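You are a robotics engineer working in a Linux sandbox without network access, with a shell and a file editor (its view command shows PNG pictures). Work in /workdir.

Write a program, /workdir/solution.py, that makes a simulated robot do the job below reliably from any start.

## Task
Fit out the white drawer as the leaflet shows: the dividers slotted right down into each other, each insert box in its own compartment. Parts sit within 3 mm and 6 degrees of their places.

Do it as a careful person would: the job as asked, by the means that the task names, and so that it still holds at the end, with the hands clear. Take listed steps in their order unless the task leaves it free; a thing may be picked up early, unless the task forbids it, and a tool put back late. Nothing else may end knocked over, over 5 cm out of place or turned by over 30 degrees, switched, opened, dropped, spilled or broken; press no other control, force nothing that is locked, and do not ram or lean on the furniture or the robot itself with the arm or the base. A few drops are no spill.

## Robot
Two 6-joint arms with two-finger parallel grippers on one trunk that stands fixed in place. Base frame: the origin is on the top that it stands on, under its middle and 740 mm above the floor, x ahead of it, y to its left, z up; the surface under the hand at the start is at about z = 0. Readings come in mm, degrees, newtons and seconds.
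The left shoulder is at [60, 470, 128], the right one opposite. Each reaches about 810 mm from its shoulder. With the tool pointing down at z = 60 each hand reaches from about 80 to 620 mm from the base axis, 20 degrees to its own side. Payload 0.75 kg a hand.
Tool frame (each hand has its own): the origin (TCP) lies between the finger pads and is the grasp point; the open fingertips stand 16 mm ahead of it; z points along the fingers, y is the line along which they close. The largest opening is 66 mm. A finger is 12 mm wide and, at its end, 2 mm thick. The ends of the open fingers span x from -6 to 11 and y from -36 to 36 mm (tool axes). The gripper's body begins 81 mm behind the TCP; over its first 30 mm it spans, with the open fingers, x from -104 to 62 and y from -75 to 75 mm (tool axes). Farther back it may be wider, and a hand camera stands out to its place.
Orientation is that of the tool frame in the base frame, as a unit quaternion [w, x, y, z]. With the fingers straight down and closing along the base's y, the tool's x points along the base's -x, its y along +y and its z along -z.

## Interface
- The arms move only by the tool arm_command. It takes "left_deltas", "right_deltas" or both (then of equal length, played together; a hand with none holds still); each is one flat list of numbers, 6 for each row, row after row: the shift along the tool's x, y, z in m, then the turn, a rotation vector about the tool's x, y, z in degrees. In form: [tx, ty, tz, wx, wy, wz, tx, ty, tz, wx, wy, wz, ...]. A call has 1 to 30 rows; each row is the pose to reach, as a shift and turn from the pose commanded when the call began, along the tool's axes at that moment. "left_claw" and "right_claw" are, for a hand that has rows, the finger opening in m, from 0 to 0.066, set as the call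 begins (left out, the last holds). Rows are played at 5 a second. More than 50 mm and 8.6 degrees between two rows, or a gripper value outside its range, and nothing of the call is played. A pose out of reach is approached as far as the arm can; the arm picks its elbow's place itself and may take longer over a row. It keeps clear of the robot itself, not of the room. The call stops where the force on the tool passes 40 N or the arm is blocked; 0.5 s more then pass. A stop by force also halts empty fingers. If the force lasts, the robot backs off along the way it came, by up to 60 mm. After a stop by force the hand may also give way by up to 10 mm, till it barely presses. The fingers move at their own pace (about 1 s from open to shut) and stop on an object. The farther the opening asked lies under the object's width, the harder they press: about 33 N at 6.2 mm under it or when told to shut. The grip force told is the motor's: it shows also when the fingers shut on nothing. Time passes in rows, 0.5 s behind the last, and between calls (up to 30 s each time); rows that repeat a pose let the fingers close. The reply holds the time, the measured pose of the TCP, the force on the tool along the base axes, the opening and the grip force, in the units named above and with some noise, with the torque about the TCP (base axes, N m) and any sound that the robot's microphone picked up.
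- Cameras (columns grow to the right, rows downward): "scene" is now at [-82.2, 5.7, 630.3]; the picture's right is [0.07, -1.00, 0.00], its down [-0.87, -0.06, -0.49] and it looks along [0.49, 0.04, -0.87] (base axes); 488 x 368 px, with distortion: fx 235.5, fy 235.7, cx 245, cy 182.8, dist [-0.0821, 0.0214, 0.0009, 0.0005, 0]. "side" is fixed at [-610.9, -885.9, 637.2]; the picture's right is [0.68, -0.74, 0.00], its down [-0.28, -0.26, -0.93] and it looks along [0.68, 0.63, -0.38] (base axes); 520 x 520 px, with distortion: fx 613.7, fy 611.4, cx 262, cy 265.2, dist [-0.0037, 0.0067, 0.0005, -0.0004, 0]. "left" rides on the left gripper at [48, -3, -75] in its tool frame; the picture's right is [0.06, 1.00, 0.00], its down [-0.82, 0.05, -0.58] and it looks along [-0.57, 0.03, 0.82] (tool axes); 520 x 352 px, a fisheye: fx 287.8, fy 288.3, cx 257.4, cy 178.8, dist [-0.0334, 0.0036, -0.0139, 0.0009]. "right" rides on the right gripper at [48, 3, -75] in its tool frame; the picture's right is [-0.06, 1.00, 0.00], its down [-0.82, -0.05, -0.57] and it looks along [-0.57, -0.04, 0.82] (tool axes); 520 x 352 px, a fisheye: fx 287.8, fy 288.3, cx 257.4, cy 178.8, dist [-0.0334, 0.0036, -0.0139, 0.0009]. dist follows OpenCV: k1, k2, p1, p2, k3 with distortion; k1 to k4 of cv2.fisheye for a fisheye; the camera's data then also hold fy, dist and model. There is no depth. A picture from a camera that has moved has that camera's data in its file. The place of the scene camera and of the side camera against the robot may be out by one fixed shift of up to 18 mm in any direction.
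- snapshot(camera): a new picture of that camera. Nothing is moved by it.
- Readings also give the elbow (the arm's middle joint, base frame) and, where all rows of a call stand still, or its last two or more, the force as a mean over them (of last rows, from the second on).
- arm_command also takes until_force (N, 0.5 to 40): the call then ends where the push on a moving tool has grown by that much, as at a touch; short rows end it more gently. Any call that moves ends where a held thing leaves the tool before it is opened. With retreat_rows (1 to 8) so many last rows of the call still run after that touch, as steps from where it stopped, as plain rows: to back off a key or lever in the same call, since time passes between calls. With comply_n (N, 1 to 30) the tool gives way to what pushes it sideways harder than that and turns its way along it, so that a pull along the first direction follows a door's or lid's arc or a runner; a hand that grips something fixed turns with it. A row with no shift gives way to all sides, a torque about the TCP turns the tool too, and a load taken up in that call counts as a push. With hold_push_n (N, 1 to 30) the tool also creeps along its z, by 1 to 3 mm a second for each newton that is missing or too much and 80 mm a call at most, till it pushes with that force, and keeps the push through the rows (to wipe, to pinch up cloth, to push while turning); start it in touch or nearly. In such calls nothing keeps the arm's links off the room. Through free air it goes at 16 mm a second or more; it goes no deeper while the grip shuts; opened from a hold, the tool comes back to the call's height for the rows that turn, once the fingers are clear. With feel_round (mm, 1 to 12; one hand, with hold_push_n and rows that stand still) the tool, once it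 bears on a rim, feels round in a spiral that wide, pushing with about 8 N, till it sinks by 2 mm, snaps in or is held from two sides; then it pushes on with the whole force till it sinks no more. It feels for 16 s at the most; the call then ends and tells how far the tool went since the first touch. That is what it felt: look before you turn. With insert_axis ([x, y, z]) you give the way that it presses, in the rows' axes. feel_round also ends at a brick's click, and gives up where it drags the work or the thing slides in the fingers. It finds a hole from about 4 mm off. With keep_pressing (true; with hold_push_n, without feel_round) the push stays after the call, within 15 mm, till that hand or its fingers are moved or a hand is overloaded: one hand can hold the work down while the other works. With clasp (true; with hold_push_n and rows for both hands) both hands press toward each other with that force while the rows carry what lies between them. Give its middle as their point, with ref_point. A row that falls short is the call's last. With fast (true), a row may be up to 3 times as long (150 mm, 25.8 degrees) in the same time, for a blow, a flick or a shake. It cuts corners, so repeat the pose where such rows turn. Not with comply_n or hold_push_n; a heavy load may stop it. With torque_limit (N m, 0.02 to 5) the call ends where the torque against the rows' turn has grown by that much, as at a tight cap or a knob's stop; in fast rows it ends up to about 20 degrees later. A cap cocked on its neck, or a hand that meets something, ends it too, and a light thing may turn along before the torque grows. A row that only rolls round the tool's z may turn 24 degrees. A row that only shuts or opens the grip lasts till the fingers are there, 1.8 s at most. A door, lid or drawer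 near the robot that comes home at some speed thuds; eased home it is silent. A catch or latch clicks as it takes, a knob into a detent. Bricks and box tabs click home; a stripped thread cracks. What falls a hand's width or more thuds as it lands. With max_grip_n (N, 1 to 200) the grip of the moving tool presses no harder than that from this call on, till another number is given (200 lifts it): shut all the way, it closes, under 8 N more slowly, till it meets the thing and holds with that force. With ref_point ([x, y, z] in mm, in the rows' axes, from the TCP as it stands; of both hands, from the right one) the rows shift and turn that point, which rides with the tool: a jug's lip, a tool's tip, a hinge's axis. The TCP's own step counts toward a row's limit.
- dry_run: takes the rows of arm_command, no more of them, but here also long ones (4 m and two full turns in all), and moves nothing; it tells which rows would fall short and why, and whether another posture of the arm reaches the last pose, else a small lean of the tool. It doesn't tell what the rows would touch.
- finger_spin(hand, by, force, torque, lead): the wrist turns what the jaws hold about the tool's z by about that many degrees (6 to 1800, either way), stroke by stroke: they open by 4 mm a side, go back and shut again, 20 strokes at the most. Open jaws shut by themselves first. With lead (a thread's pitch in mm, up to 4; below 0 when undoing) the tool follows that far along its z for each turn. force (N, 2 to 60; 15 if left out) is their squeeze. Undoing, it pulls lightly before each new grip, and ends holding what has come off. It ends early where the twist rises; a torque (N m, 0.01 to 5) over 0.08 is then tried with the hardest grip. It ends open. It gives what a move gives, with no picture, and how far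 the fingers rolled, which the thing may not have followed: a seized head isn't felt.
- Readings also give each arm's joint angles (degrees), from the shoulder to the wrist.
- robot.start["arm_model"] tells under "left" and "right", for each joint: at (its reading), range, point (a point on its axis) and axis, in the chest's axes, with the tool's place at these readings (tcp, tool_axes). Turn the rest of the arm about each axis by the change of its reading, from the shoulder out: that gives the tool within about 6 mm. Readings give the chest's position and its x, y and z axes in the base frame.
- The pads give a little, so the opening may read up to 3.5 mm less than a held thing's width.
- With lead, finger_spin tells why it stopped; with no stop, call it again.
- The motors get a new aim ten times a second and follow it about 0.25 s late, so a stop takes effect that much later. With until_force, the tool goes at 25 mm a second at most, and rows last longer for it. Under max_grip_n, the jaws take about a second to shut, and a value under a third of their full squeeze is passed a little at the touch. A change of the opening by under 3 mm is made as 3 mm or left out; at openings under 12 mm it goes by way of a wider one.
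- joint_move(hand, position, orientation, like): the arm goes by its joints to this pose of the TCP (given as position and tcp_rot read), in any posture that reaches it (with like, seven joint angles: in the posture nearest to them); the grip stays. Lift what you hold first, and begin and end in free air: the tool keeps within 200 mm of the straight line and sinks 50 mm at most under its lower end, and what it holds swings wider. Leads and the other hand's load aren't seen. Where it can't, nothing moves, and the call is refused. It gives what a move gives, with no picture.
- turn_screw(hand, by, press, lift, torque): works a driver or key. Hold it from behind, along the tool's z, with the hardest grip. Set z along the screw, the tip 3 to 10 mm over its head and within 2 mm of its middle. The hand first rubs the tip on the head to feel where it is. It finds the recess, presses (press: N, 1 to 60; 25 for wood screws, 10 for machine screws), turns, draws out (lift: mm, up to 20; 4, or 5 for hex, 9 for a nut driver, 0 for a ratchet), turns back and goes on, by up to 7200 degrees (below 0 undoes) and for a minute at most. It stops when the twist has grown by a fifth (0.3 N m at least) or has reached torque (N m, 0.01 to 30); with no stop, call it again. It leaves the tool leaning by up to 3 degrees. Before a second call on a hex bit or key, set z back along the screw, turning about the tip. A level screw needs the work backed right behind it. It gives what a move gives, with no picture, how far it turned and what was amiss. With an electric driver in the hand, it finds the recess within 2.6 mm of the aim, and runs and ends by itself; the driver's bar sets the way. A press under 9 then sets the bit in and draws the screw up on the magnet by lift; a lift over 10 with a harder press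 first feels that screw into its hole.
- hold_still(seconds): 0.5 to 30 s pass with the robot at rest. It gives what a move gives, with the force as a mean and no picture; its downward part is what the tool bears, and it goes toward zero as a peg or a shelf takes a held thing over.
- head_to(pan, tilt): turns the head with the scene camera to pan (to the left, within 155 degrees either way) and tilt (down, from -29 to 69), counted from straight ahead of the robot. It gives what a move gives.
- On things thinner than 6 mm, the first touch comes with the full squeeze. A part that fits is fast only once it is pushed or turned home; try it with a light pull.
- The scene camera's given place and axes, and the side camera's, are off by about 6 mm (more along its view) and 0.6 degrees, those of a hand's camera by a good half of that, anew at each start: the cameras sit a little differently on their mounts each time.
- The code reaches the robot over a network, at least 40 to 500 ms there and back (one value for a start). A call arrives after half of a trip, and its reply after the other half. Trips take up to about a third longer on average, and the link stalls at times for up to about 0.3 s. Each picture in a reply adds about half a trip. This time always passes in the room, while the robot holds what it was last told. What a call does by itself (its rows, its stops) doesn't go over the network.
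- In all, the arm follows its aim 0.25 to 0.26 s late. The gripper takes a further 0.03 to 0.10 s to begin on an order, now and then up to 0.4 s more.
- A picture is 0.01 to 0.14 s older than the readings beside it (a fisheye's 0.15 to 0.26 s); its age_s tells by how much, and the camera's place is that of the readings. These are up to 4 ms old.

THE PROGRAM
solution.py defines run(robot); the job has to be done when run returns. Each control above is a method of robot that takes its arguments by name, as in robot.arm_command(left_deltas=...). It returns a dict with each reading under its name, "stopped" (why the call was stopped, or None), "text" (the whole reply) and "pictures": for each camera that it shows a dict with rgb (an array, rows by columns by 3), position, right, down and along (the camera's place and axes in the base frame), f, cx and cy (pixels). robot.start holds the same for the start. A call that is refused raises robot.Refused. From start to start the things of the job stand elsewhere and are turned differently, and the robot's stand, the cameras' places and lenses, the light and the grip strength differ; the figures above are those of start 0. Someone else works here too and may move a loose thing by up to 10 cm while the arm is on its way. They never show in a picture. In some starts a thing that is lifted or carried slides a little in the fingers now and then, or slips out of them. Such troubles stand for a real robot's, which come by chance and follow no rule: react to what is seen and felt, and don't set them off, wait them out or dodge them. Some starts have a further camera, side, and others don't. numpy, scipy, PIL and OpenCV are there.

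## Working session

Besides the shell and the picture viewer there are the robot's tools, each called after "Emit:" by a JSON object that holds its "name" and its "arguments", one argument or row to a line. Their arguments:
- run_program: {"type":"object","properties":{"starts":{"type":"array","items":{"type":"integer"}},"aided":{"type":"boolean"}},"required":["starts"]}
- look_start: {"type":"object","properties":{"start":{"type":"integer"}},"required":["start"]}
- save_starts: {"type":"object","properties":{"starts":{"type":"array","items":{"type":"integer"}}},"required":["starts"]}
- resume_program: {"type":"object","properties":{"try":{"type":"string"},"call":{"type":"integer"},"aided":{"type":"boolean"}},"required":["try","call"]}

Start 0 reads:
time_s: 0.0
left_position: [312.5, 167.1, 266.7]
left_tcp_rot: [-0.007, 0.001, 1.0, 0.009]
left_ft_force: [0.7, -0.8, -0.4]
left_ft_torque: [0.02, 0.0, -0.03]
left_width: 65.9
left_grasp_force: 0.1
left_joint angles: [50.2, 8.4, 0.0, 71.9, 0.0, 100.9, 50.0]
left_elbow: [125.9, 391.0, 416.1]
right_position: [323.0, -140.1, 258.5]
right_tcp_rot: [-0.006, -0.005, 1.0, -0.008]
right_ft_force: [-0.5, -0.2, 0.4]
right_ft_torque: [-0.01, 0.0, 0.02]
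right_width: 65.9
right_grasp_force: 0.0
right_joint angles: [51.5, 14.1, 0.0, 65.5, 0.0, 101.5, 50.9]
right_elbow: [142.0, -367.8, 403.7]
chest position: [-0.1, -0.2, 128.0]
chest axes: [[1.0, -0.0002, 0.0], [0.0002, 1.0, 0.0], [0.0, 0.0, 1.0]]
head pan, tilt: [4.2, 60.4]
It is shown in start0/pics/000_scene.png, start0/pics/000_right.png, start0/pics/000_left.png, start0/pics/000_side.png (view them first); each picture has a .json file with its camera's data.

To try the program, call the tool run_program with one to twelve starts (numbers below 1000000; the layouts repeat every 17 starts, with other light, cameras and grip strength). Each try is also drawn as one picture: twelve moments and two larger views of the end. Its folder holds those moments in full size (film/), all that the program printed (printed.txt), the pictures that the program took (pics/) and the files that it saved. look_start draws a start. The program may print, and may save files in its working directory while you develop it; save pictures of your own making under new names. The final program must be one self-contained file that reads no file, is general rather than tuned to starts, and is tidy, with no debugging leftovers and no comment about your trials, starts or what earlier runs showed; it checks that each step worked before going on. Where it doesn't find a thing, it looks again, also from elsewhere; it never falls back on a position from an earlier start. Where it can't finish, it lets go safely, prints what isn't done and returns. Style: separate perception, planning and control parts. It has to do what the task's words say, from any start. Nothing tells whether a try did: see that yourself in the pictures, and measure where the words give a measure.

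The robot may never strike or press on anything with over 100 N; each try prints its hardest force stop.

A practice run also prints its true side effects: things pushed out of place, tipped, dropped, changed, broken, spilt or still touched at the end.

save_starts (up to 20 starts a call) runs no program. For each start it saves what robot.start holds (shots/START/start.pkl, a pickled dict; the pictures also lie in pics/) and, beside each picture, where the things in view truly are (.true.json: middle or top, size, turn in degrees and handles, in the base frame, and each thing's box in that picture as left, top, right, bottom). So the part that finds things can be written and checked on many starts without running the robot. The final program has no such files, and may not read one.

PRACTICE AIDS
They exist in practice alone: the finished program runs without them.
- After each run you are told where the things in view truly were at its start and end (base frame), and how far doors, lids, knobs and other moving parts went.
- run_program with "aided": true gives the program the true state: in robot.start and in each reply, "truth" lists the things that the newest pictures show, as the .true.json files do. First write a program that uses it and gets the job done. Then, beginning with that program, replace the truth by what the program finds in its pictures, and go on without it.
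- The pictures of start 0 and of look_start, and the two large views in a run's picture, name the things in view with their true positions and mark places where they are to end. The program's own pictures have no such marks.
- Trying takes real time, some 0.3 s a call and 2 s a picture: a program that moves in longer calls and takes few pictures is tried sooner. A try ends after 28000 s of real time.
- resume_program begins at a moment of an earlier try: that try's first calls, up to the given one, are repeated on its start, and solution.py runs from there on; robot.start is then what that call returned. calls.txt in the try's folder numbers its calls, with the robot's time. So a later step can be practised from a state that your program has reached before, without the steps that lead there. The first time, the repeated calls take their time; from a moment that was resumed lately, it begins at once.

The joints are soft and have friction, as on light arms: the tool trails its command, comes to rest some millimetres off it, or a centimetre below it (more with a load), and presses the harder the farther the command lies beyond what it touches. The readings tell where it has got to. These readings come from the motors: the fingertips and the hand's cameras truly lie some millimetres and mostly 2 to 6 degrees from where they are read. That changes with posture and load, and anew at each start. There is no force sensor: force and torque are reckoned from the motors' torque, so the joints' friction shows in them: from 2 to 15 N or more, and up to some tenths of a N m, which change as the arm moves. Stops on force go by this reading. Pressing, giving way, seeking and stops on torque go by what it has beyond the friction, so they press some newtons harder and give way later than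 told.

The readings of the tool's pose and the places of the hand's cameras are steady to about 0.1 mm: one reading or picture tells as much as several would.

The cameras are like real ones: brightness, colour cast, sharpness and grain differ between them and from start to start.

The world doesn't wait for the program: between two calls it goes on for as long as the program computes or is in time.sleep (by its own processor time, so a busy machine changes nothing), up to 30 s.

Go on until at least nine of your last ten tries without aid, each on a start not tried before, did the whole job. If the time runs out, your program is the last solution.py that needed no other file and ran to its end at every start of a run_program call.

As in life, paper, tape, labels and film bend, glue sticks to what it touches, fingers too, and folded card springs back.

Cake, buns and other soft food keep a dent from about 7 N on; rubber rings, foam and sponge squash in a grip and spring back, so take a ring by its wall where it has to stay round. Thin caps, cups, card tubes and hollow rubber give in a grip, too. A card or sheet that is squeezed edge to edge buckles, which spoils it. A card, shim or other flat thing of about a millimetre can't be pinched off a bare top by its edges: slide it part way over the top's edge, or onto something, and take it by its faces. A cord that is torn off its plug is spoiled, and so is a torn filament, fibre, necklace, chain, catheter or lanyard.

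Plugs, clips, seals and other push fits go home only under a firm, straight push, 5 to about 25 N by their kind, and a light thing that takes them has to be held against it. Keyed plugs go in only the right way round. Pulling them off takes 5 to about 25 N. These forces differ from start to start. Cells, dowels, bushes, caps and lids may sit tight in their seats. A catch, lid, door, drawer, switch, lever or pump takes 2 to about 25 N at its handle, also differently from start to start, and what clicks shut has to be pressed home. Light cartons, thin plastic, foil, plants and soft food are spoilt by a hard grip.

```bash
cd /workdir; ls -laR . | head -50; cat start0/pics/*.json; nproc; free -g; python3 -c "import cv2, scipy, numpy; print(cv2.__version__, scipy.__version__, numpy.__version__)"
```

```text
.:
total 16
drwxr-xr-x  4 agent agent 4096 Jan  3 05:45 .
drwxr-xr-x 22 root  root  4096 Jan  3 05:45 ..
drwxr-xr-x  2 agent agent 4096 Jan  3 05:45 pics
drwxr-xr-x  3 agent agent 4096 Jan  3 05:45 start0

./pics:
total 8
drwxr-xr-x 2 agent agent 4096 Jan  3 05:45 .
drwxr-xr-x 4 agent agent 4096 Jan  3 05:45 ..

./start0:
total 12
drwxr-xr-x 3 agent agent 4096 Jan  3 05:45 .
drwxr-xr-x 4 agent agent 4096 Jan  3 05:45 ..
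drwxr-xr-x 2 agent agent 4096 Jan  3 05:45 pics

./start0/pics:
total 1208
drwxr-xr-x 2 agent agent   4096 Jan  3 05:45 .
drwxr-xr-x 3 agent agent   4096 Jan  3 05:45 ..
-rw-r--r-- 1 agent agent    272 Jan  1  1970 000_left.json
-rw-r--r-- 1 agent agent 253796 Jan  1  1970 000_left.png
-rw-r--r-- 1 agent agent    272 Jan  1  1970 000_right.json
-rw-r--r-- 1 agent agent 286345 Jan  1  1970 000_right.png
-rw-r--r-- 1 agent agent    270 Jan  1  1970 000_scene.json
-rw-r--r-- 1 agent agent 255623 Jan  1  1970 000_scene.png
-rw-r--r-- 1 agent agent    275 Jan  1  1970 000_side.json
-rw-r--r-- 1 agent agent 413319 Jan  1  1970 000_side.png
{"position": [265.3, 164.1, 341.1], "right": [-0.0571, 0.9982, 0.0166], "down": [0.8239, 0.0377, 0.5655], "along": [0.5638, 0.0461, -0.8246], "f": 287.8, "cx": 257.4, "cy": 178.8, "fy": 288.3, "dist": [-0.0334, 0.0036, -0.0139, 0.0009], "model": "fisheye", "age_s": 0.234}{"position": [274.6, -137.6, 334.7], "right": [0.0516, 0.9985, -0.018], "down": [0.8235, -0.0324, 0.5663], "along": [0.5649, -0.044, -0.824], "f": 287.8, "cx": 257.4, "cy": 178.8, "fy": 288.3, "dist": [-0.0334, 0.0036, -0.0139, 0.0009], "model": "fisheye", "age_s": 0.162}{"position": [-82.2, 5.7, 630.3], "right": [0.073, -0.9973, 0.0], "down": [-0.8671, -0.0635, -0.4941], "along": [0.4927, 0.0361, -0.8694], "f": 235.5, "cx": 245.0, "cy": 182.8, "fy": 235.7, "dist": [-0.0821, 0.0214, 0.0009, 0.0005, 0], "model": "radial", "age_s": 0.038}{"position": [-610.9, -885.9, 637.2], "right": [0.6774, -0.7356, 0.0], "down": [-0.277, -0.2551, -0.9264], "along": [0.6815, 0.6275, -0.3765], "f": 613.7, "cx": 262.0, "cy": 265.2, "fy": 611.4, "dist": [-0.0037, 0.0067, 0.0005, -0.0004, 0], "model": "radial", "age_s": 0.044}2
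               total        used        free      shared  buff/cache   available
Mem:               3           0           3           0           0           3
Swap:              0           0           0
4.12.0 1.16.1 2.3.5
```

View /workdir/start0/pics/000_scene.png

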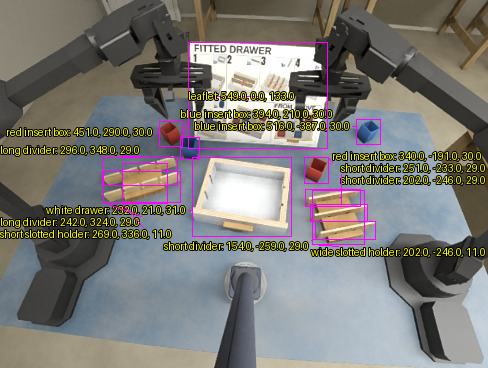

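View /workdir/start0/pics/000_right.png

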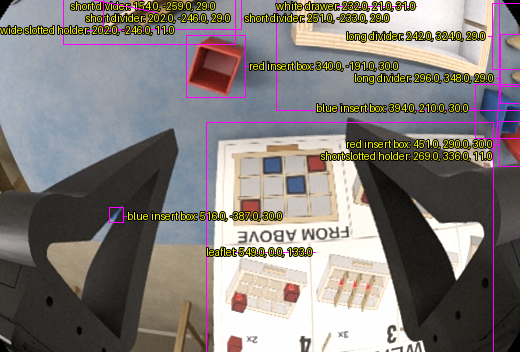

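View /workdir/start0/pics/000_left.png

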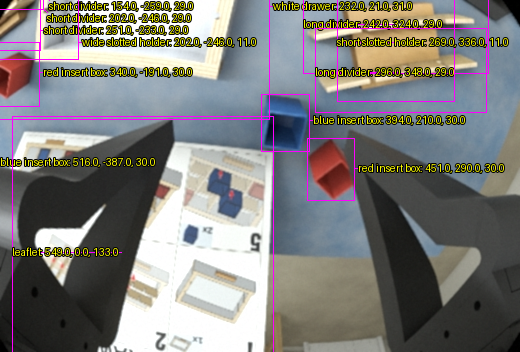

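View /workdir/start0/pics/000_side.png

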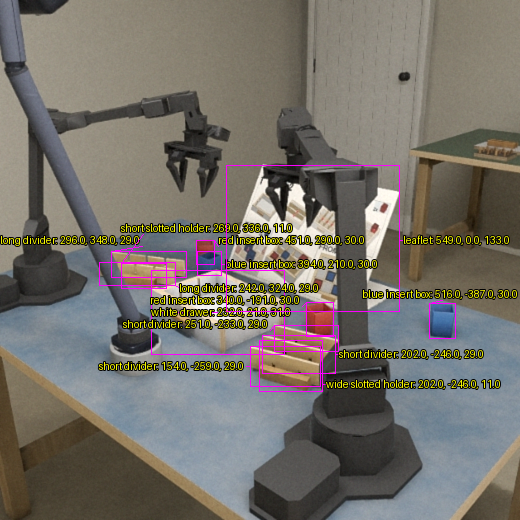

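Emit:
{"name": "save_starts", "arguments": {
  "starts": [0,1,2,3,4,5,6,7,8,9,10,11,12,13,14,15,16]
}}

```text
shots/0: start.pkl, pics/000_scene.true.json, pics/000_right.true.json, pics/000_left.true.json, pics/000_side.true.json
shots/1: start.pkl, pics/000_scene.true.json, pics/000_right.true.json, pics/000_left.true.json, pics/000_side.true.json
shots/2: start.pkl, pics/000_scene.true.json, pics/000_right.true.json, pics/000_left.true.json, pics/000_side.true.json
shots/3: start.pkl, pics/000_scene.true.json, pics/000_right.true.json, pics/000_left.true.json, pics/000_side.true.json
shots/4: start.pkl, pics/000_scene.true.json, pics/000_right.true.json, pics/000_left.true.json, pics/000_side.true.json
shots/5: start.pkl, pics/000_scene.true.json, pics/000_right.true.json, pics/000_left.true.json, pics/000_side.true.json
shots/6: start.pkl, pics/000_scene.true.json, pics/000_right.true.json, pics/000_left.true.json, pics/000_side.true.json
shots/7: start.pkl, pics/000_scene.true.json, pics/000_right.true.json, pics/000_left.true.json, pics/000_side.true.json
shots/8: start.pkl, pics/000_scene.true.json, pics/000_right.true.json, pics/000_left.true.json, pics/000_side.true.json
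shots/9: start.pkl, pics/000_scene.true.json, pics/000_right.true.json, pics/000_left.true.json, pics/000_side.true.json
shots/10: start.pkl, pics/000_scene.true.json, pics/000_right.true.json, pics/000_left.true.json, pics/000_side.true.json
shots/11: start.pkl, pics/000_scene.true.json, pics/000_right.true.json, pics/000_left.true.json, pics/000_side.true.json
shots/12: start.pkl, pics/000_scene.true.json, pics/000_right.true.json, pics/000_left.true.json, pics/000_side.true.json
shots/13: start.pkl, pics/000_scene.true.json, pics/000_right.true.json, pics/000_left.true.json, pics/000_side.true.json
shots/14: start.pkl, pics/000_scene.true.json, pics/000_right.true.json, pics/000_left.true.json, pics/000_side.true.json
shots/15: start.pkl, pics/000_scene.true.json, pics/000_right.true.json, pics/000_left.true.json, pics/000_side.true.json
shots/16: start.pkl, pics/000_scene.true.json, pics/000_right.true.json, pics/000_left.true.json, pics/000_side.true.json
```

```bash
cd /workdir; ls shots/0 shots/0/pics; cat shots/0/pics/000_scene.true.json; echo; python3 -c "
import pickle
d=pickle.load(open('shots/0/start.pkl','rb'))
for k,v in d.items():
    if k=='pictures':
        for c,p in v.items():
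            print(c,{a:(b if a!='rgb' else b.shape) for a,b in p.items()})
    else: print(k,':',v)
"
```

```text
shots/0:
pics
start.pkl

shots/0/pics:
000_left.json
000_left.png
000_left.true.json
000_right.json
000_right.png
000_right.true.json
000_scene.json
000_scene.png
000_scene.true.json
000_side.json
000_side.png
000_side.true.json
{"time_s": 0.0, "things": [{"name": "white drawer", "centre": [232.0, 21.0, 31.0], "size": [252.0, 202.0, 62.0], "yaw": -96.0, "tilt": 0, "foot_top_z": [0.0, 62.0], "box": [192, 157, 291, 236]}, {"name": "long divider", "centre": [242.0, 324.0, 29.0], "size": [218.0, 6.0, 45.0], "yaw": -66.0, "tilt": 0, "foot_top_z": [6.0, 51.0], "box": [103, 171, 180, 202]}, {"name": "long divider", "centre": [296.0, 348.0, 29.0], "size": [218.0, 6.0, 45.0], "yaw": -66.0, "tilt": 0, "foot_top_z": [6.0, 51.0], "box": [102, 157, 177, 185]}, {"name": "short divider", "centre": [154.0, -259.0, 29.0], "size": [154.0, 6.0, 45.0], "yaw": -75.0, "tilt": 0, "foot_top_z": [6.0, 51.0], "box": [315, 221, 375, 239]}, {"name": "short divider", "centre": [202.0, -246.0, 29.0], "size": [154.0, 6.0, 45.0], "yaw": -75.0, "tilt": 0, "foot_top_z": [6.0, 51.0], "box": [310, 204, 367, 221]}, {"name": "short divider", "centre": [251.0, -233.0, 29.0], "size": [154.0, 6.0, 45.0], "yaw": -75.0, "tilt": 0, "foot_top_z": [6.0, 51.0], "box": [305, 189, 360, 206]}, {"name": "red insert box", "centre": [451.0, 290.0, 30.0], "size": [46.0, 46.0, 60.0], "yaw": 143.0, "tilt": 0, "foot_top_z": [0.0, 60.0], "box": [159, 121, 182, 146]}, {"name": "red insert box", "centre": [340.0, -191.0, 30.0], "size": [46.0, 46.0, 60.0], "yaw": -115.0, "tilt": 0, "foot_top_z": [0.0, 60.0], "box": [304, 157, 328, 183]}, {"name": "blue insert box", "centre": [516.0, -387.0, 30.0], "size": [46.0, 46.0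, 60.0], "yaw": 123.0, "tilt": 0, "foot_top_z": [0.0, 60.0], "box": [356, 119, 380, 144]}, {"name": "blue insert box", "centre": [394.0, 210.0, 30.0], "size": [46.0, 46.0, 60.0], "yaw": 0.0, "tilt": 0, "foot_top_z": [0.0, 60.0], "box": [180, 137, 199, 159]}, {"name": "wide slotted holder", "centre": [202.0, -246.0, 11.0], "size": [100.0, 140.0, 22.0], "yaw": -75.0, "tilt": 0, "foot_top_z": [0.0, 22.0], "box": [312, 190, 364, 244]}, {"name": "short slotted holder", "centre": [269.0, 336.0, 11.0], "size": [120.0, 100.0, 22.0], "yaw": -66.0, "tilt": 0, "foot_top_z": [0.0, 22.0], "box": [122, 163, 167, 203]}, {"name": "leaflet", "centre": [549.0, 0.0, 133.0], "size": [420.0, 193.0, 265.0], "yaw": -90.0, "tilt": 0, "foot_top_z": [0.0, 265.0], "box": [188, 42, 327, 148]}]}
stopped : None
text : time_s: 0.0
left_position: [312.5, 167.1, 266.7]
left_tcp_rot: [-0.007, 0.001, 1.0, 0.009]
left_ft_force: [0.7, -0.8, -0.4]
left_ft_torque: [0.02, 0.0, -0.03]
left_width: 65.9
left_grasp_force: 0.1
left_joint angles: [50.2, 8.4, 0.0, 71.9, 0.0, 100.9, 50.0]
left_elbow: [125.9, 391.0, 416.1]
right_position: [323.0, -140.1, 258.5]
right_tcp_rot: [-0.006, -0.005, 1.0, -0.008]
right_ft_force: [-0.5, -0.2, 0.4]
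right_ft_torque: [-0.01, 0.0, 0.02]
right_width: 65.9
right_grasp_force: 0.0
right_joint angles: [51.5, 14.1, 0.0, 65.5, 0.0, 101.5, 50.9]
right_elbow: [142.0, -367.8, 403.7]
chest position: [-0.1, -0.2, 128.0]
chest axes: [[1.0, -0.0002, 0.0], [0.0002, 1.0, 0.0], [0.0, 0.0, 1.0]]
head pan, tilt: [4.2, 60.4]
time_s : 0.0
left_position : [312.5, 167.1, 266.7]
left_tcp_rot : [-0.007, 0.001, 1.0, 0.009]
left_ft_force : [0.7, -0.8, -0.4]
left_ft_torque : [0.02, 0.0, -0.03]
left_width : 65.9
left_grasp_force : 0.1
left_joint angles : [50.2, 8.4, 0.0, 71.9, 0.0, 100.9, 50.0]
left_elbow : [125.9, 391.0, 416.1]
right_position : [323.0, -140.1, 258.5]
right_tcp_rot : [-0.006, -0.005, 1.0, -0.008]
right_ft_force : [-0.5, -0.2, 0.4]
right_ft_torque : [-0.01, 0.0, 0.02]
right_width : 65.9
right_grasp_force : 0.0
right_joint angles : [51.5, 14.1, 0.0, 65.5, 0.0, 101.5, 50.9]
right_elbow : [142.0, -367.8, 403.7]
chest position : [-0.1, -0.2, 128.0]
chest axes : [[1.0, -0.0002, 0.0], [0.0002, 1.0, 0.0], [0.0, 0.0, 1.0]]
head pan, tilt : [4.2, 60.4]
scene {'position': array([-82.2,   5.7, 630.3]), 'right': array([ 0.073 , -0.9973,  0.    ]), 'down': array([-0.8671, -0.0635, -0.4941]), 'along': array([ 0.4927,  0.0361, -0.8694]), 'f': 235.5, 'cx': 245.0, 'cy': 182.8, 'fy': 235.7, 'dist': array([-0.0821,  0.0214,  0.0009,  0.0005,  0.    ]), 'model': 'radial', 'age_s': 0.038, 'rgb': (368, 488, 3)}
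right {'position': array([ 274.6, -137.6,  334.7]), 'right': array([ 0.0516,  0.9985, -0.018 ]), 'down': array([ 0.8235, -0.0324,  0.5663]), 'along': array([ 0.5649, -0.044 , -0.824 ]), 'f': 287.8, 'cx': 257.4, 'cy': 178.8, 'fy': 288.3, 'dist': array([-0.0334,  0.0036, -0.0139,  0.0009]), 'model': 'fisheye', 'age_s': 0.162, 'rgb': (352, 520, 3)}
left {'position': array([265.3, 164.1, 341.1]), 'right': array([-0.0571,  0.9982,  0.0166]), 'down': array([0.8239, 0.0377, 0.5655]), 'along': array([ 0.5638,  0.0461, -0.8246]), 'f': 287.8, 'cx': 257.4, 'cy': 178.8, 'fy': 288.3, 'dist': array([-0.0334,  0.0036, -0.0139,  0.0009]), 'model': 'fisheye', 'age_s': 0.234, 'rgb': (352, 520, 3)}
side {'position': array([-610.9, -885.9,  637.2]), 'right': array([ 0.6774, -0.7356,  0.    ]), 'down': array([-0.277 , -0.2551, -0.9264]), 'along': array([ 0.6815,  0.6275, -0.3765]), 'f': 613.7, 'cx': 262.0, 'cy': 265.2, 'fy': 611.4, 'dist': array([-0.0037,  0.0067,  0.0005, -0.0004,  0.    ]), 'model': 'radial', 'age_s': 0.044, 'rgb': (520, 520, 3)}
arm_model : {'left': {'at': [50.19, 8.43, 0.0, 71.92, 0.02, 100.91, 50.03], 'range': [[-175.0, 175.0], [-104.0, 70.0], [0.0, 0.0], [2.0, 178.0], [-175.0, 175.0], [-105.0, 126.0], [-175.0, 175.0]], 'point': [[60.0, 470.0, -48.0], [60.0, 470.0, 0.0], [60.0, 470.0, 0.0], [125.9, 391.0, 288.1], [252.1, 239.5, 321.6], [315.3, 163.8, 338.3], [313.7, 165.5, 233.6]], 'axis': [[0.0, 0.0, -1.0], [0.7681, 0.6403, 0.0], [0.0, 0.0, 0.0], [0.7681, 0.6403, 0.0], [-0.6312, 0.7573, -0.1676], [0.7682, 0.6402, -0.0003], [0.0144, -0.0168, 0.9998]], 'slides': [False, False, False, False, False, False, False], 'tcp': [312.5, 167.1, 138.6], 'tool_axes': [[-0.9999, 0.002, 0.0136], [0.0022, 0.9999, 0.0168], [-0.0136, 0.0168, -0.9998]]}, 'right': {'at': [51.46, 14.12, 0.0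, 65.55, 0.02, 101.53, 50.93], 'range': [[-175.0, 175.0], [-104.0, 70.0], [0.0, 0.0], [2.0, 178.0], [-175.0, 175.0], [-105.0, 126.0], [-175.0, 175.0]], 'point': [[60.0, -470.0, -48.0], [60.0, -470.0, 0.0], [60.0, -470.0, 0.0], [141.6, -367.6, 276.4], [264.2, -213.7, 312.3], [325.5, -136.7, 330.2], [324.1, -138.4, 225.5]], 'axis': [[0.0, 0.0, 1.0], [-0.7821, 0.6231, 0.0], [0.0, 0.0, 0.0], [-0.7821, 0.6231, 0.0], [0.613, 0.7695, 0.1793], [-0.7822, 0.6231, 0.0003], [-0.0133, -0.0162, -0.9998]], 'slides': [False, False, False, False, False, False, False], 'tcp': [322.9, -140.0, 130.5], 'tool_axes': [[-0.9999, -0.0083, 0.0127], [-0.0085, 0.9998, -0.0161], [-0.0125, -0.0162, -0.9998]]}}
```

```bash
cd /workdir; mkdir -p dev view; cat > dev/tt.py <<'E'
import json,pickle
for s in range(17):
    d=pickle.load(open(f'shots/{s}/start.pkl','rb'))
    print('==',s, list(d['pictures']), d['left_position'],d['right_position'],d['head pan, tilt'],d['pictures']['scene']['position'],d['pictures']['scene']['f'],d['pictures']['left']['f'], d['chest position'])
    seen={}
    for c in d['pictures']:
        for t in json.load(open(f'shots/{s}/pics/000_{c}.true.json'))['things']:
            seen[(t['name'],tuple(t['centre']))]=t
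    for t in seen.values(): print('  ',t['name'],t['centre'],t['size'],t['yaw'],t['foot_top_z'])
E
python3 dev/tt.py
```

```text
== 0 ['scene', 'right', 'left', 'side'] [312.5, 167.1, 266.7] [323.0, -140.1, 258.5] [4.2, 60.4] [-82.2   5.7 630.3] 235.5 287.8 [-0.1, -0.2, 128.0]
   white drawer [232.0, 21.0, 31.0] [252.0, 202.0, 62.0] -96.0 [0.0, 62.0]
   long divider [242.0, 324.0, 29.0] [218.0, 6.0, 45.0] -66.0 [6.0, 51.0]
   long divider [296.0, 348.0, 29.0] [218.0, 6.0, 45.0] -66.0 [6.0, 51.0]
   short divider [154.0, -259.0, 29.0] [154.0, 6.0, 45.0] -75.0 [6.0, 51.0]
   short divider [202.0, -246.0, 29.0] [154.0, 6.0, 45.0] -75.0 [6.0, 51.0]
   short divider [251.0, -233.0, 29.0] [154.0, 6.0, 45.0] -75.0 [6.0, 51.0]
   red insert box [451.0, 290.0, 30.0] [46.0, 46.0, 60.0] 143.0 [0.0, 60.0]
   red insert box [340.0, -191.0, 30.0] [46.0, 46.0, 60.0] -115.0 [0.0, 60.0]
   blue insert box [516.0, -387.0, 30.0] [46.0, 46.0, 60.0] 123.0 [0.0, 60.0]
   blue insert box [394.0, 210.0, 30.0] [46.0, 46.0, 60.0] 0.0 [0.0, 60.0]
   wide slotted holder [202.0, -246.0, 11.0] [100.0, 140.0, 22.0] -75.0 [0.0, 22.0]
   short slotted holder [269.0, 336.0, 11.0] [120.0, 100.0, 22.0] -66.0 [0.0, 22.0]
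   leaflet [549.0, 0.0, 133.0] [420.0, 193.0, 265.0] -90.0 [0.0, 265.0]
== 1 ['scene', 'right', 'left', 'side'] [344.7, 72.7, 223.8] [343.0, -238.6, 254.2] [-8.6, 61.5] [-84.6 -11.5 628.9] 245.6 287.8 [0.2, 0.1, 128.1]
   white drawer [291.0, -99.0, 31.0] [252.0, 202.0, 62.0] -95.0 [0.0, 62.0]
   long divider [201.0, 162.0, 29.0] [218.0, 6.0, 45.0] -58.0 [6.0, 51.0]
   long divider [252.0, 194.0, 29.0] [218.0, 6.0, 45.0] -58.0 [6.0, 51.0]
   short divider [177.0, -350.0, 29.0] [154.0, 6.0, 45.0] -84.0 [6.0, 51.0]
   short divider [227.0, -345.0, 29.0] [154.0, 6.0, 45.0] -84.0 [6.0, 51.0]
   short divider [276.0, -339.0, 29.0] [154.0, 6.0, 45.0] -84.0 [6.0, 51.0]
   red insert box [403.0, 313.0, 30.0] [46.0, 46.0, 60.0] 133.0 [0.0, 60.0]
   red insert box [377.0, -285.0, 30.0] [46.0, 46.0, 60.0] 49.0 [0.0, 60.0]
   blue insert box [488.0, -373.0, 30.0] [46.0, 46.0, 60.0] 137.0 [0.0, 60.0]
   blue insert box [409.0, 98.0, 30.0] [46.0, 46.0, 60.0] -176.0 [0.0, 60.0]
   short slotted holder [227.0, 178.0, 11.0] [120.0, 100.0, 22.0] -58.0 [0.0, 22.0]
   wide slotted holder [227.0, -345.0, 11.0] [100.0, 140.0, 22.0] -84.0 [0.0, 22.0]
   leaflet [598.0, -94.0, 133.0] [420.0, 193.0, 265.0] -91.0 [0.0, 265.0]
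== 2 ['scene', 'right', 'left', 'side'] [441.4, 356.2, 225.2] [280.5, -59.6, 261.7] [6.8, 60.2] [-82.3   9.4 630.7] 260.2 287.8 [-0.0, -0.0, 128.1]
   white drawer [276.0, 54.0, 31.0] [252.0, 202.0, 62.0] -106.0 [0.0, 62.0]
   long divider [243.0, 352.0, 29.0] [218.0, 6.0, 45.0] -70.0 [6.0, 51.0]
   long divider [299.0, 372.0, 29.0] [218.0, 6.0, 45.0] -70.0 [6.0, 51.0]
   short divider [160.0, -178.0, 29.0] [154.0, 6.0, 45.0] -124.0 [6.0, 51.0]
   short divider [201.0, -206.0, 29.0] [154.0, 6.0, 45.0] -124.0 [6.0, 51.0]
   short divider [242.0, -234.0, 29.0] [154.0, 6.0, 45.0] -124.0 [6.0, 51.0]
   red insert box [461.0, 346.0, 30.0] [46.0, 46.0, 60.0] -173.0 [0.0, 60.0]
   red insert box [455.0, -126.0, 30.0] [46.0, 46.0, 60.0] 75.0 [0.0, 60.0]
   blue insert box [340.0, -206.0, 30.0] [46.0, 46.0, 60.0] -160.0 [0.0, 60.0]
   blue insert box [427.0, 252.0, 30.0] [46.0, 46.0, 60.0] 157.0 [0.0, 60.0]
   short slotted holder [271.0, 362.0, 11.0] [120.0, 100.0, 22.0] -70.0 [0.0, 22.0]
   wide slotted holder [201.0, -206.0, 11.0] [100.0, 140.0, 22.0] -124.0 [0.0, 22.0]
   leaflet [605.0, 34.0, 133.0] [420.0, 193.0, 265.0] -90.0 [0.0, 265.0]
== 3 ['scene', 'right', 'left', 'side'] [308.5, 172.4, 252.9] [345.1, -68.2, 223.6] [5.2, 49.8] [-67.8   8.4 646.2] 222.0 287.8 [-0.0, -0.1, 128.1]
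   white drawer [289.0, 36.0, 31.0] [252.0, 202.0, 62.0] -99.0 [0.0, 62.0]
   long divider [199.0, 381.0, 29.0] [218.0, 6.0, 45.0] -87.0 [6.0, 51.0]
   long divider [259.0, 384.0, 29.0] [218.0, 6.0, 45.0] -87.0 [6.0, 51.0]
   short divider [158.0, -216.0, 29.0] [154.0, 6.0, 45.0] -94.0 [6.0, 51.0]
   short divider [208.0, -220.0, 29.0] [154.0, 6.0, 45.0] -94.0 [6.0, 51.0]
   short divider [258.0, -224.0, 29.0] [154.0, 6.0, 45.0] -94.0 [6.0, 51.0]
   red insert box [362.0, 256.0, 30.0] [46.0, 46.0, 60.0] -55.0 [0.0, 60.0]
   red insert box [352.0, -171.0, 30.0] [46.0, 46.0, 60.0] -76.0 [0.0, 60.0]
   blue insert box [479.0, -281.0, 30.0] [46.0, 46.0, 60.0] -38.0 [0.0, 60.0]
   blue insert box [532.0, 311.0, 30.0] [46.0, 46.0, 60.0] -9.0 [0.0, 60.0]
   leaflet [533.0, 11.0, 133.0] [420.0, 193.0, 265.0] -89.0 [0.0, 265.0]
   wide slotted holder [208.0, -220.0, 11.0] [100.0, 140.0, 22.0] -94.0 [0.0, 22.0]
   short slotted holder [229.0, 382.0, 11.0] [120.0, 100.0, 22.0] -87.0 [0.0, 22.0]
== 4 ['scene', 'right', 'left', 'side'] [382.1, 247.0, 224.6] [286.7, -21.3, 222.5] [18.0, 60.2] [-85.5  24.2 630.6] 217.5 287.8 [0.1, 0.0, 128.0]
   white drawer [300.0, 85.0, 31.0] [252.0, 202.0, 62.0] -94.0 [0.0, 62.0]
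   long divider [191.0, 382.0, 29.0] [218.0, 6.0, 45.0] -109.0 [6.0, 51.0]
   long divider [248.0, 363.0, 29.0] [218.0, 6.0, 45.0] -109.0 [6.0, 51.0]
   short divider [232.0, -196.0, 29.0] [154.0, 6.0, 45.0] -67.0 [6.0, 51.0]
   short divider [278.0, -176.0, 29.0] [154.0, 6.0, 45.0] -67.0 [6.0, 51.0]
   short divider [324.0, -156.0, 29.0] [154.0, 6.0, 45.0] -67.0 [6.0, 51.0]
   red insert box [406.0, 361.0, 30.0] [46.0, 46.0, 60.0] 44.0 [0.0, 60.0]
   red insert box [437.0, -103.0, 30.0] [46.0, 46.0, 60.0] 58.0 [0.0, 60.0]
   blue insert box [431.0, -251.0, 30.0] [46.0, 46.0, 60.0] -173.0 [0.0, 60.0]
   blue insert box [399.0, 279.0, 30.0] [46.0, 46.0, 60.0] -110.0 [0.0, 60.0]
   wide slotted holder [278.0, -176.0, 11.0] [100.0, 140.0, 22.0] -67.0 [0.0, 22.0]
   leaflet [599.0, 100.0, 133.0] [420.0, 193.0, 265.0] -90.0 [0.0, 265.0]
   short slotted holder [219.0, 373.0, 11.0] [120.0, 100.0, 22.0] -109.0 [0.0, 22.0]
== 5 ['scene', 'right', 'left', 'side'] [327.3, 133.2, 263.2] [329.1, -122.7, 224.3] [-0.7, 58.3] [-78.9  -0.9 633.3] 204.1 287.8 [0.1, -0.2, 128.0]
   white drawer [289.0, 15.0, 31.0] [252.0, 202.0, 62.0] -88.0 [0.0, 62.0]
   long divider [212.0, 301.0, 29.0] [218.0, 6.0, 45.0] -121.0 [6.0, 51.0]
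   long divider [263.0, 269.0, 29.0] [218.0, 6.0, 45.0] -121.0 [6.0, 51.0]
   short divider [133.0, -272.0, 29.0] [154.0, 6.0, 45.0] -64.0 [6.0, 51.0]
   short divider [178.0, -250.0, 29.0] [154.0, 6.0, 45.0] -64.0 [6.0, 51.0]
   short divider [222.0, -228.0, 29.0] [154.0, 6.0, 45.0] -64.0 [6.0, 51.0]
   red insert box [375.0, 299.0, 30.0] [46.0, 46.0, 60.0] 41.0 [0.0, 60.0]
   red insert box [405.0, -242.0, 30.0] [46.0, 46.0, 60.0] -122.0 [0.0, 60.0]
   blue insert box [399.0, -396.0, 30.0] [46.0, 46.0, 60.0] -73.0 [0.0, 60.0]
   blue insert box [531.0, 313.0, 30.0] [46.0, 46.0, 60.0] -164.0 [0.0, 60.0]
   wide slotted holder [178.0, -250.0, 11.0] [100.0, 140.0, 22.0] -64.0 [0.0, 22.0]
   short slotted holder [237.0, 285.0, 11.0] [120.0, 100.0, 22.0] -121.0 [0.0, 22.0]
   leaflet [588.0, -7.0, 133.0] [420.0, 193.0, 265.0] -92.0 [0.0, 265.0]
== 6 ['scene', 'right', 'left', 'side'] [333.1, 114.7, 224.9] [323.0, -140.4, 269.8] [1.3, 65.7] [-90.4   1.6 623.5] 231.2 287.8 [0.1, 0.1, 128.0]
   white drawer [253.0, -17.0, 31.0] [252.0, 202.0, 62.0] -5.0 [0.0, 62.0]
   long divider [201.0, 220.0, 29.0] [218.0, 6.0, 45.0] -55.0 [6.0, 51.0]
   long divider [250.0, 255.0, 29.0] [218.0, 6.0, 45.0] -55.0 [6.0, 51.0]
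   short divider [182.0, -257.0, 29.0] [154.0, 6.0, 45.0] -117.0 [6.0, 51.0]
   short divider [227.0, -280.0, 29.0] [154.0, 6.0, 45.0] -117.0 [6.0, 51.0]
   short divider [271.0, -302.0, 29.0] [154.0, 6.0, 45.0] -117.0 [6.0, 51.0]
   red insert box [364.0, 315.0, 30.0] [46.0, 46.0, 60.0] -38.0 [0.0, 60.0]
   red insert box [401.0, -293.0, 30.0] [46.0, 46.0, 60.0] 93.0 [0.0, 60.0]
   blue insert box [513.0, -346.0, 30.0] [46.0, 46.0, 60.0] -94.0 [0.0, 60.0]
   blue insert box [411.0, 215.0, 30.0] [46.0, 46.0, 60.0] 97.0 [0.0, 60.0]
   short slotted holder [225.0, 238.0, 11.0] [120.0, 100.0, 22.0] -55.0 [0.0, 22.0]
   leaflet [549.0, -50.0, 133.0] [420.0, 193.0, 265.0] -90.0 [0.0, 265.0]
   wide slotted holder [227.0, -280.0, 11.0] [100.0, 140.0, 22.0] -117.0 [0.0, 22.0]
== 7 ['scene', 'right', 'left', 'side'] [334.6, 112.7, 223.9] [322.3, -142.0, 224.4] [1.8, 60.0] [-81.5   2.5 630.9] 231.1 287.8 [-0.1, -0.0, 127.9]
   white drawer [280.0, -2.0, 31.0] [252.0, 202.0, 62.0] -91.0 [0.0, 62.0]
   long divider [243.0, 298.0, 29.0] [218.0, 6.0, 45.0] -70.0 [6.0, 51.0]
   long divider [300.0, 319.0, 29.0] [218.0, 6.0, 45.0] -70.0 [6.0, 51.0]
   short divider [127.0, -241.0, 29.0] [154.0, 6.0, 45.0] -117.0 [6.0, 51.0]
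   short divider [172.0, -264.0, 29.0] [154.0, 6.0, 45.0] -117.0 [6.0, 51.0]
   short divider [216.0, -287.0, 29.0] [154.0, 6.0, 45.0] -117.0 [6.0, 51.0]
   red insert box [464.0, 280.0, 30.0] [46.0, 46.0, 60.0] -163.0 [0.0, 60.0]
   red insert box [398.0, -216.0, 30.0] [46.0, 46.0, 60.0] -79.0 [0.0, 60.0]
   blue insert box [442.0, -344.0, 30.0] [46.0, 46.0, 60.0] 13.0 [0.0, 60.0]
   blue insert box [425.0, 98.0, 30.0] [46.0, 46.0, 60.0] 176.0 [0.0, 60.0]
   wide slotted holder [172.0, -264.0, 11.0] [100.0, 140.0, 22.0] -117.0 [0.0, 22.0]
   short slotted holder [272.0, 309.0, 11.0] [120.0, 100.0, 22.0] -70.0 [0.0, 22.0]
   leaflet [601.0, 7.0, 133.0] [420.0, 193.0, 265.0] -91.0 [0.0, 265.0]
== 8 ['scene', 'right', 'left', 'side'] [321.0, 147.9, 225.5] [330.3, -119.6, 224.9] [-2.5, 48.9] [-66.4  -4.  647.7] 237.6 287.8 [-0.1, 0.1, 128.1]
   white drawer [278.0, 3.0, 31.0] [252.0, 202.0, 62.0] -174.0 [0.0, 62.0]
   long divider [241.0, 306.0, 29.0] [218.0, 6.0, 45.0] -84.0 [6.0, 51.0]
   long divider [300.0, 312.0, 29.0] [218.0, 6.0, 45.0] -84.0 [6.0, 51.0]
   short divider [177.0, -294.0, 29.0] [154.0, 6.0, 45.0] -84.0 [6.0, 51.0]
   short divider [227.0, -289.0, 29.0] [154.0, 6.0, 45.0] -84.0 [6.0, 51.0]
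   short divider [277.0, -285.0, 29.0] [154.0, 6.0, 45.0] -84.0 [6.0, 51.0]
   red insert box [560.0, 280.0, 30.0] [46.0, 46.0, 60.0] -52.0 [0.0, 60.0]
   red insert box [398.0, -171.0, 30.0] [46.0, 46.0, 60.0] -104.0 [0.0, 60.0]
   blue insert box [413.0, -334.0, 30.0] [46.0, 46.0, 60.0] -153.0 [0.0, 60.0]
   blue insert box [375.0, 245.0, 30.0] [46.0, 46.0, 60.0] -128.0 [0.0, 60.0]
   short slotted holder [270.0, 309.0, 11.0] [120.0, 100.0, 22.0] -84.0 [0.0, 22.0]
   wide slotted holder [227.0, -289.0, 11.0] [100.0, 140.0, 22.0] -84.0 [0.0, 22.0]
   leaflet [602.0, -12.0, 133.0] [420.0, 193.0, 265.0] -89.0 [0.0, 265.0]
== 9 ['scene', 'right', 'left', 'side'] [336.5, 248.7, 226.1] [349.2, -35.9, 223.2] [9.7, 57.4] [-78.8  13.8 634.6] 223.0 287.8 [-0.1, -0.0, 127.9]
   white drawer [293.0, 87.0, 31.0] [252.0, 202.0, 62.0] -89.0 [0.0, 62.0]
   long divider [215.0, 356.0, 29.0] [218.0, 6.0, 45.0] -110.0 [6.0, 51.0]
   long divider [271.0, 336.0, 29.0] [218.0, 6.0, 45.0] -110.0 [6.0, 51.0]
   short divider [180.0, -231.0, 29.0] [154.0, 6.0, 45.0] -64.0 [6.0, 51.0]
   short divider [225.0, -209.0, 29.0] [154.0, 6.0, 45.0] -64.0 [6.0, 51.0]
   short divider [270.0, -187.0, 29.0] [154.0, 6.0, 45.0] -64.0 [6.0, 51.0]
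   red insert box [530.0, 378.0, 30.0] [46.0, 46.0, 60.0] 3.0 [0.0, 60.0]
   red insert box [391.0, -143.0, 30.0] [46.0, 46.0, 60.0] 63.0 [0.0, 60.0]
   blue insert box [470.0, -259.0, 30.0] [46.0, 46.0, 60.0] -135.0 [0.0, 60.0]
   blue insert box [381.0, 289.0, 30.0] [46.0, 46.0, 60.0] -82.0 [0.0, 60.0]
   short slotted holder [243.0, 346.0, 11.0] [120.0, 100.0, 22.0] -110.0 [0.0, 22.0]
   leaflet [599.0, 50.0, 133.0] [420.0, 193.0, 265.0] -90.0 [0.0, 265.0]
   wide slotted holder [225.0, -209.0, 11.0] [100.0, 140.0, 22.0] -64.0 [0.0, 22.0]
== 10 ['scene', 'right', 'left', 'side'] [343.1, 79.5, 223.4] [419.7, -301.1, 225.0] [-0.2, 61.9] [-8.430e+01 -3.000e-01  6.284e+02] 250.9 287.8 [-0.0, -0.1, 128.0]
   white drawer [289.0, -54.0, 31.0] [252.0, 202.0, 62.0] -89.0 [0.0, 62.0]
   long divider [174.0, 260.0, 29.0] [218.0, 6.0, 45.0] -92.0 [6.0, 51.0]
   long divider [234.0, 258.0, 29.0] [218.0, 6.0, 45.0] -92.0 [6.0, 51.0]
   short divider [131.0, -315.0, 29.0] [154.0, 6.0, 45.0] -67.0 [6.0, 51.0]
   short divider [177.0, -296.0, 29.0] [154.0, 6.0, 45.0] -67.0 [6.0, 51.0]
   short divider [223.0, -276.0, 29.0] [154.0, 6.0, 45.0] -67.0 [6.0, 51.0]
   red insert box [317.0, 272.0, 30.0] [46.0, 46.0, 60.0] -93.0 [0.0, 60.0]
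   red insert box [349.0, -309.0, 30.0] [46.0, 46.0, 60.0] -91.0 [0.0, 60.0]
   blue insert box [381.0, -441.0, 30.0] [46.0, 46.0, 60.0] 36.0 [0.0, 60.0]
   blue insert box [328.0, 166.0, 30.0] [46.0, 46.0, 60.0] 118.0 [0.0, 60.0]
   leaflet [521.0, -102.0, 133.0] [420.0, 193.0, 265.0] -90.0 [0.0, 265.0]
   short slotted holder [204.0, 259.0, 11.0] [120.0, 100.0, 22.0] -92.0 [0.0, 22.0]
   wide slotted holder [177.0, -296.0, 11.0] [100.0, 140.0, 22.0] -67.0 [0.0, 22.0]
== 11 ['scene', 'right', 'left', 'side'] [305.0, 180.2, 268.9] [341.8, -79.1, 223.7] [6.8, 50.5] [-68.9  10.9 645.1] 218.7 287.8 [-0.0, -0.1, 127.9]
   white drawer [368.0, 46.0, 31.0] [252.0, 202.0, 62.0] -93.0 [0.0, 62.0]
   long divider [176.0, 332.0, 29.0] [218.0, 6.0, 45.0] -106.0 [6.0, 51.0]
   long divider [233.0, 316.0, 29.0] [218.0, 6.0, 45.0] -106.0 [6.0, 51.0]
   short divider [203.0, -201.0, 29.0] [154.0, 6.0, 45.0] -84.0 [6.0, 51.0]
   short divider [252.0, -196.0, 29.0] [154.0, 6.0, 45.0] -84.0 [6.0, 51.0]
   short divider [302.0, -191.0, 29.0] [154.0, 6.0, 45.0] -84.0 [6.0, 51.0]
   red insert box [446.0, 369.0, 30.0] [46.0, 46.0, 60.0] -51.0 [0.0, 60.0]
   red insert box [428.0, -144.0, 30.0] [46.0, 46.0, 60.0] -111.0 [0.0, 60.0]
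   blue insert box [500.0, -247.0, 30.0] [46.0, 46.0, 60.0] -47.0 [0.0, 60.0]
   blue insert box [409.0, 295.0, 30.0] [46.0, 46.0, 60.0] -87.0 [0.0, 60.0]
   wide slotted holder [252.0, -196.0, 11.0] [100.0, 140.0, 22.0] -84.0 [0.0, 22.0]
   short slotted holder [204.0, 324.0, 11.0] [120.0, 100.0, 22.0] -106.0 [0.0, 22.0]
   leaflet [599.0, 50.0, 133.0] [420.0, 193.0, 265.0] -90.0 [0.0, 265.0]
== 12 ['scene', 'right', 'left', 'side'] [325.4, 138.7, 259.9] [322.6, -142.5, 269.2] [3.4, 57.1] [-77.4   4.8 634.9] 275.8 287.8 [-0.1, 0.1, 128.2]
   white drawer [292.0, 22.0, 31.0] [252.0, 202.0, 62.0] 93.0 [0.0, 62.0]
   long divider [225.0, 291.0, 29.0] [218.0, 6.0, 45.0] -69.0 [6.0, 51.0]
   long divider [281.0, 312.0, 29.0] [218.0, 6.0, 45.0] -69.0 [6.0, 51.0]
   short divider [181.0, -282.0, 29.0] [154.0, 6.0, 45.0] -102.0 [6.0, 51.0]
   short divider [230.0, -292.0, 29.0] [154.0, 6.0, 45.0] -102.0 [6.0, 51.0]
   short divider [279.0, -302.0, 29.0] [154.0, 6.0, 45.0] -102.0 [6.0, 51.0]
   red insert box [393.0, 329.0, 30.0] [46.0, 46.0, 60.0] 108.0 [0.0, 60.0]
   red insert box [355.0, -223.0, 30.0] [46.0, 46.0, 60.0] 26.0 [0.0, 60.0]
   blue insert box [488.0, -337.0, 30.0] [46.0, 46.0, 60.0] -87.0 [0.0, 60.0]
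   blue insert box [407.0, 200.0, 30.0] [46.0, 46.0, 60.0] -64.0 [0.0, 60.0]
   short slotted holder [253.0, 302.0, 11.0] [120.0, 100.0, 22.0] -69.0 [0.0, 22.0]
   wide slotted holder [230.0, -292.0, 11.0] [100.0, 140.0, 22.0] -102.0 [0.0, 22.0]
   leaflet [556.0, -8.0, 133.0] [420.0, 193.0, 265.0] -91.0 [0.0, 265.0]
== 13 ['scene', 'right', 'left', 'side'] [335.8, 110.6, 261.8] [301.3, -185.6, 300.9] [0.6, 58.6] [-79.3   0.9 632.9] 246.2 287.8 [0.0, 0.1, 128.0]
   white drawer [292.0, -50.0, 31.0] [252.0, 202.0, 62.0] -90.0 [0.0, 62.0]
   long divider [178.0, 249.0, 29.0] [218.0, 6.0, 45.0] -91.0 [6.0, 51.0]
   long divider [238.0, 248.0, 29.0] [218.0, 6.0, 45.0] -91.0 [6.0, 51.0]
   short divider [138.0, -255.0, 29.0] [154.0, 6.0, 45.0] -108.0 [6.0, 51.0]
   short divider [186.0, -271.0, 29.0] [154.0, 6.0, 45.0] -108.0 [6.0, 51.0]
   short divider [234.0, -286.0, 29.0] [154.0, 6.0, 45.0] -108.0 [6.0, 51.0]
   red insert box [322.0, 292.0, 30.0] [46.0, 46.0, 60.0] 21.0 [0.0, 60.0]
   red insert box [439.0, -137.0, 30.0] [46.0, 46.0, 60.0] -113.0 [0.0, 60.0]
   blue insert box [446.0, -392.0, 30.0] [46.0, 46.0, 60.0] -88.0 [0.0, 60.0]
   blue insert box [399.0, 167.0, 30.0] [46.0, 46.0, 60.0] -64.0 [0.0, 60.0]
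   short slotted holder [208.0, 248.0, 11.0] [120.0, 100.0, 22.0] -91.0 [0.0, 22.0]
   wide slotted holder [186.0, -271.0, 11.0] [100.0, 140.0, 22.0] -108.0 [0.0, 22.0]
   leaflet [604.0, -91.0, 133.0] [420.0, 193.0, 265.0] -89.0 [0.0, 265.0]
== 14 ['scene', 'right', 'left', 'side'] [338.8, 96.1, 224.1] [362.1, -206.2, 224.6] [-1.5, 62.1] [-84.7  -2.  628. ] 248.4 287.8 [0.1, 0.1, 127.7]
   white drawer [260.0, -48.0, 31.0] [252.0, 202.0, 62.0] -88.0 [0.0, 62.0]
   long divider [160.0, 263.0, 29.0] [218.0, 6.0, 45.0] -115.0 [6.0, 51.0]
   long divider [214.0, 237.0, 29.0] [218.0, 6.0, 45.0] -115.0 [6.0, 51.0]
   short divider [184.0, -284.0, 29.0] [154.0, 6.0, 45.0] -83.0 [6.0, 51.0]
   short divider [234.0, -278.0, 29.0] [154.0, 6.0, 45.0] -83.0 [6.0, 51.0]
   short divider [283.0, -272.0, 29.0] [154.0, 6.0, 45.0] -83.0 [6.0, 51.0]
   red insert box [310.0, 227.0, 30.0] [46.0, 46.0, 60.0] 1.0 [0.0, 60.0]
   red insert box [373.0, -237.0, 30.0] [46.0, 46.0, 60.0] 114.0 [0.0, 60.0]
   blue insert box [449.0, -342.0, 30.0] [46.0, 46.0, 60.0] 160.0 [0.0, 60.0]
   blue insert box [366.0, 153.0, 30.0] [46.0, 46.0, 60.0] 66.0 [0.0, 60.0]
   leaflet [533.0, -71.0, 133.0] [420.0, 193.0, 265.0] -94.0 [0.0, 265.0]
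   wide slotted holder [234.0, -278.0, 11.0] [100.0, 140.0, 22.0] -83.0 [0.0, 22.0]
   short slotted holder [187.0, 250.0, 11.0] [120.0, 100.0, 22.0] -115.0 [0.0, 22.0]
== 15 ['scene', 'right', 'left', 'side'] [319.9, 149.2, 225.5] [331.1, -116.6, 225.0] [-5.4, 56.1] [-76.   -7.9 636.5] 247.8 287.8 [0.1, -0.1, 128.0]
   white drawer [330.0, -37.0, 31.0] [252.0, 202.0, 62.0] 88.0 [0.0, 62.0]
   long divider [201.0, 257.0, 29.0] [218.0, 6.0, 45.0] -72.0 [6.0, 51.0]
   long divider [258.0, 276.0, 29.0] [218.0, 6.0, 45.0] -72.0 [6.0, 51.0]
   short divider [89.0, -269.0, 29.0] [154.0, 6.0, 45.0] -96.0 [6.0, 51.0]
   short divider [138.0, -274.0, 29.0] [154.0, 6.0, 45.0] -96.0 [6.0, 51.0]
   short divider [188.0, -279.0, 29.0] [154.0, 6.0, 45.0] -96.0 [6.0, 51.0]
   red insert box [481.0, 274.0, 30.0] [46.0, 46.0, 60.0] -86.0 [0.0, 60.0]
   red insert box [350.0, -227.0, 30.0] [46.0, 46.0, 60.0] -86.0 [0.0, 60.0]
   blue insert box [430.0, -266.0, 30.0] [46.0, 46.0, 60.0] 82.0 [0.0, 60.0]
   blue insert box [344.0, 138.0, 30.0] [46.0, 46.0, 60.0] -76.0 [0.0, 60.0]
   short slotted holder [229.0, 267.0, 11.0] [120.0, 100.0, 22.0] -72.0 [0.0, 22.0]
   leaflet [549.0, 0.0, 133.0] [420.0, 193.0, 265.0] -90.0 [0.0, 265.0]
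   wide slotted holder [138.0, -274.0, 11.0] [100.0, 140.0, 22.0] -96.0 [0.0, 22.0]
== 16 ['scene', 'right', 'left', 'side'] [337.1, 104.5, 224.9] [324.5, -137.9, 269.3] [4.4, 62.8] [-85.8   5.8 627.2] 253.4 287.8 [-0.1, 0.1, 128.0]
   white drawer [257.0, 4.0, 31.0] [252.0, 202.0, 62.0] 4.0 [0.0, 62.0]
   long divider [187.0, 225.0, 29.0] [218.0, 6.0, 45.0] -56.0 [6.0, 51.0]
   long divider [237.0, 259.0, 29.0] [218.0, 6.0, 45.0] -56.0 [6.0, 51.0]
   short divider [151.0, -232.0, 29.0] [154.0, 6.0, 45.0] -108.0 [6.0, 51.0]
   short divider [198.0, -247.0, 29.0] [154.0, 6.0, 45.0] -108.0 [6.0, 51.0]
   short divider [246.0, -262.0, 29.0] [154.0, 6.0, 45.0] -108.0 [6.0, 51.0]
   red insert box [352.0, 271.0, 30.0] [46.0, 46.0, 60.0] 164.0 [0.0, 60.0]
   red insert box [337.0, -277.0, 30.0] [46.0, 46.0, 60.0] 29.0 [0.0, 60.0]
   blue insert box [385.0, -361.0, 30.0] [46.0, 46.0, 60.0] 89.0 [0.0, 60.0]
   blue insert box [376.0, 181.0, 30.0] [46.0, 46.0, 60.0] 131.0 [0.0, 60.0]
   short slotted holder [212.0, 242.0, 11.0] [120.0, 100.0, 22.0] -56.0 [0.0, 22.0]
   leaflet [551.0, -69.0, 133.0] [420.0, 193.0, 265.0] -89.0 [0.0, 265.0]
   wide slotted holder [198.0, -247.0, 11.0] [100.0, 140.0, 22.0] -108.0 [0.0, 22.0]
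```

```bash
cd /workdir; python3 -c "
import cv2,numpy as np
im=cv2.imread('shots/0/pics/000_scene.png')
cv2.imwrite('view/a.png',cv2.resize(im[20:270,80:410],None,fx=4,fy=4,interpolation=cv2.INTER_CUBIC))
ims=[cv2.imread(f'shots/{s}/pics/000_scene.png') for s in range(1,17)]
print([i.shape for i in ims])
cv2.imwrite('view/b.png',np.vstack([np.hstack(ims[i*4:i*4+4]) for i in range(4)]))
"
```

```text
[(368, 488, 3), (368, 488, 3), (368, 488, 3), (368, 488, 3), (368, 488, 3), (368, 488, 3), (368, 488, 3), (368, 488, 3), (368, 488, 3), (368, 488, 3), (368, 488, 3), (368, 488, 3), (368, 488, 3), (368, 488, 3), (368, 488, 3), (368, 488, 3)]
```

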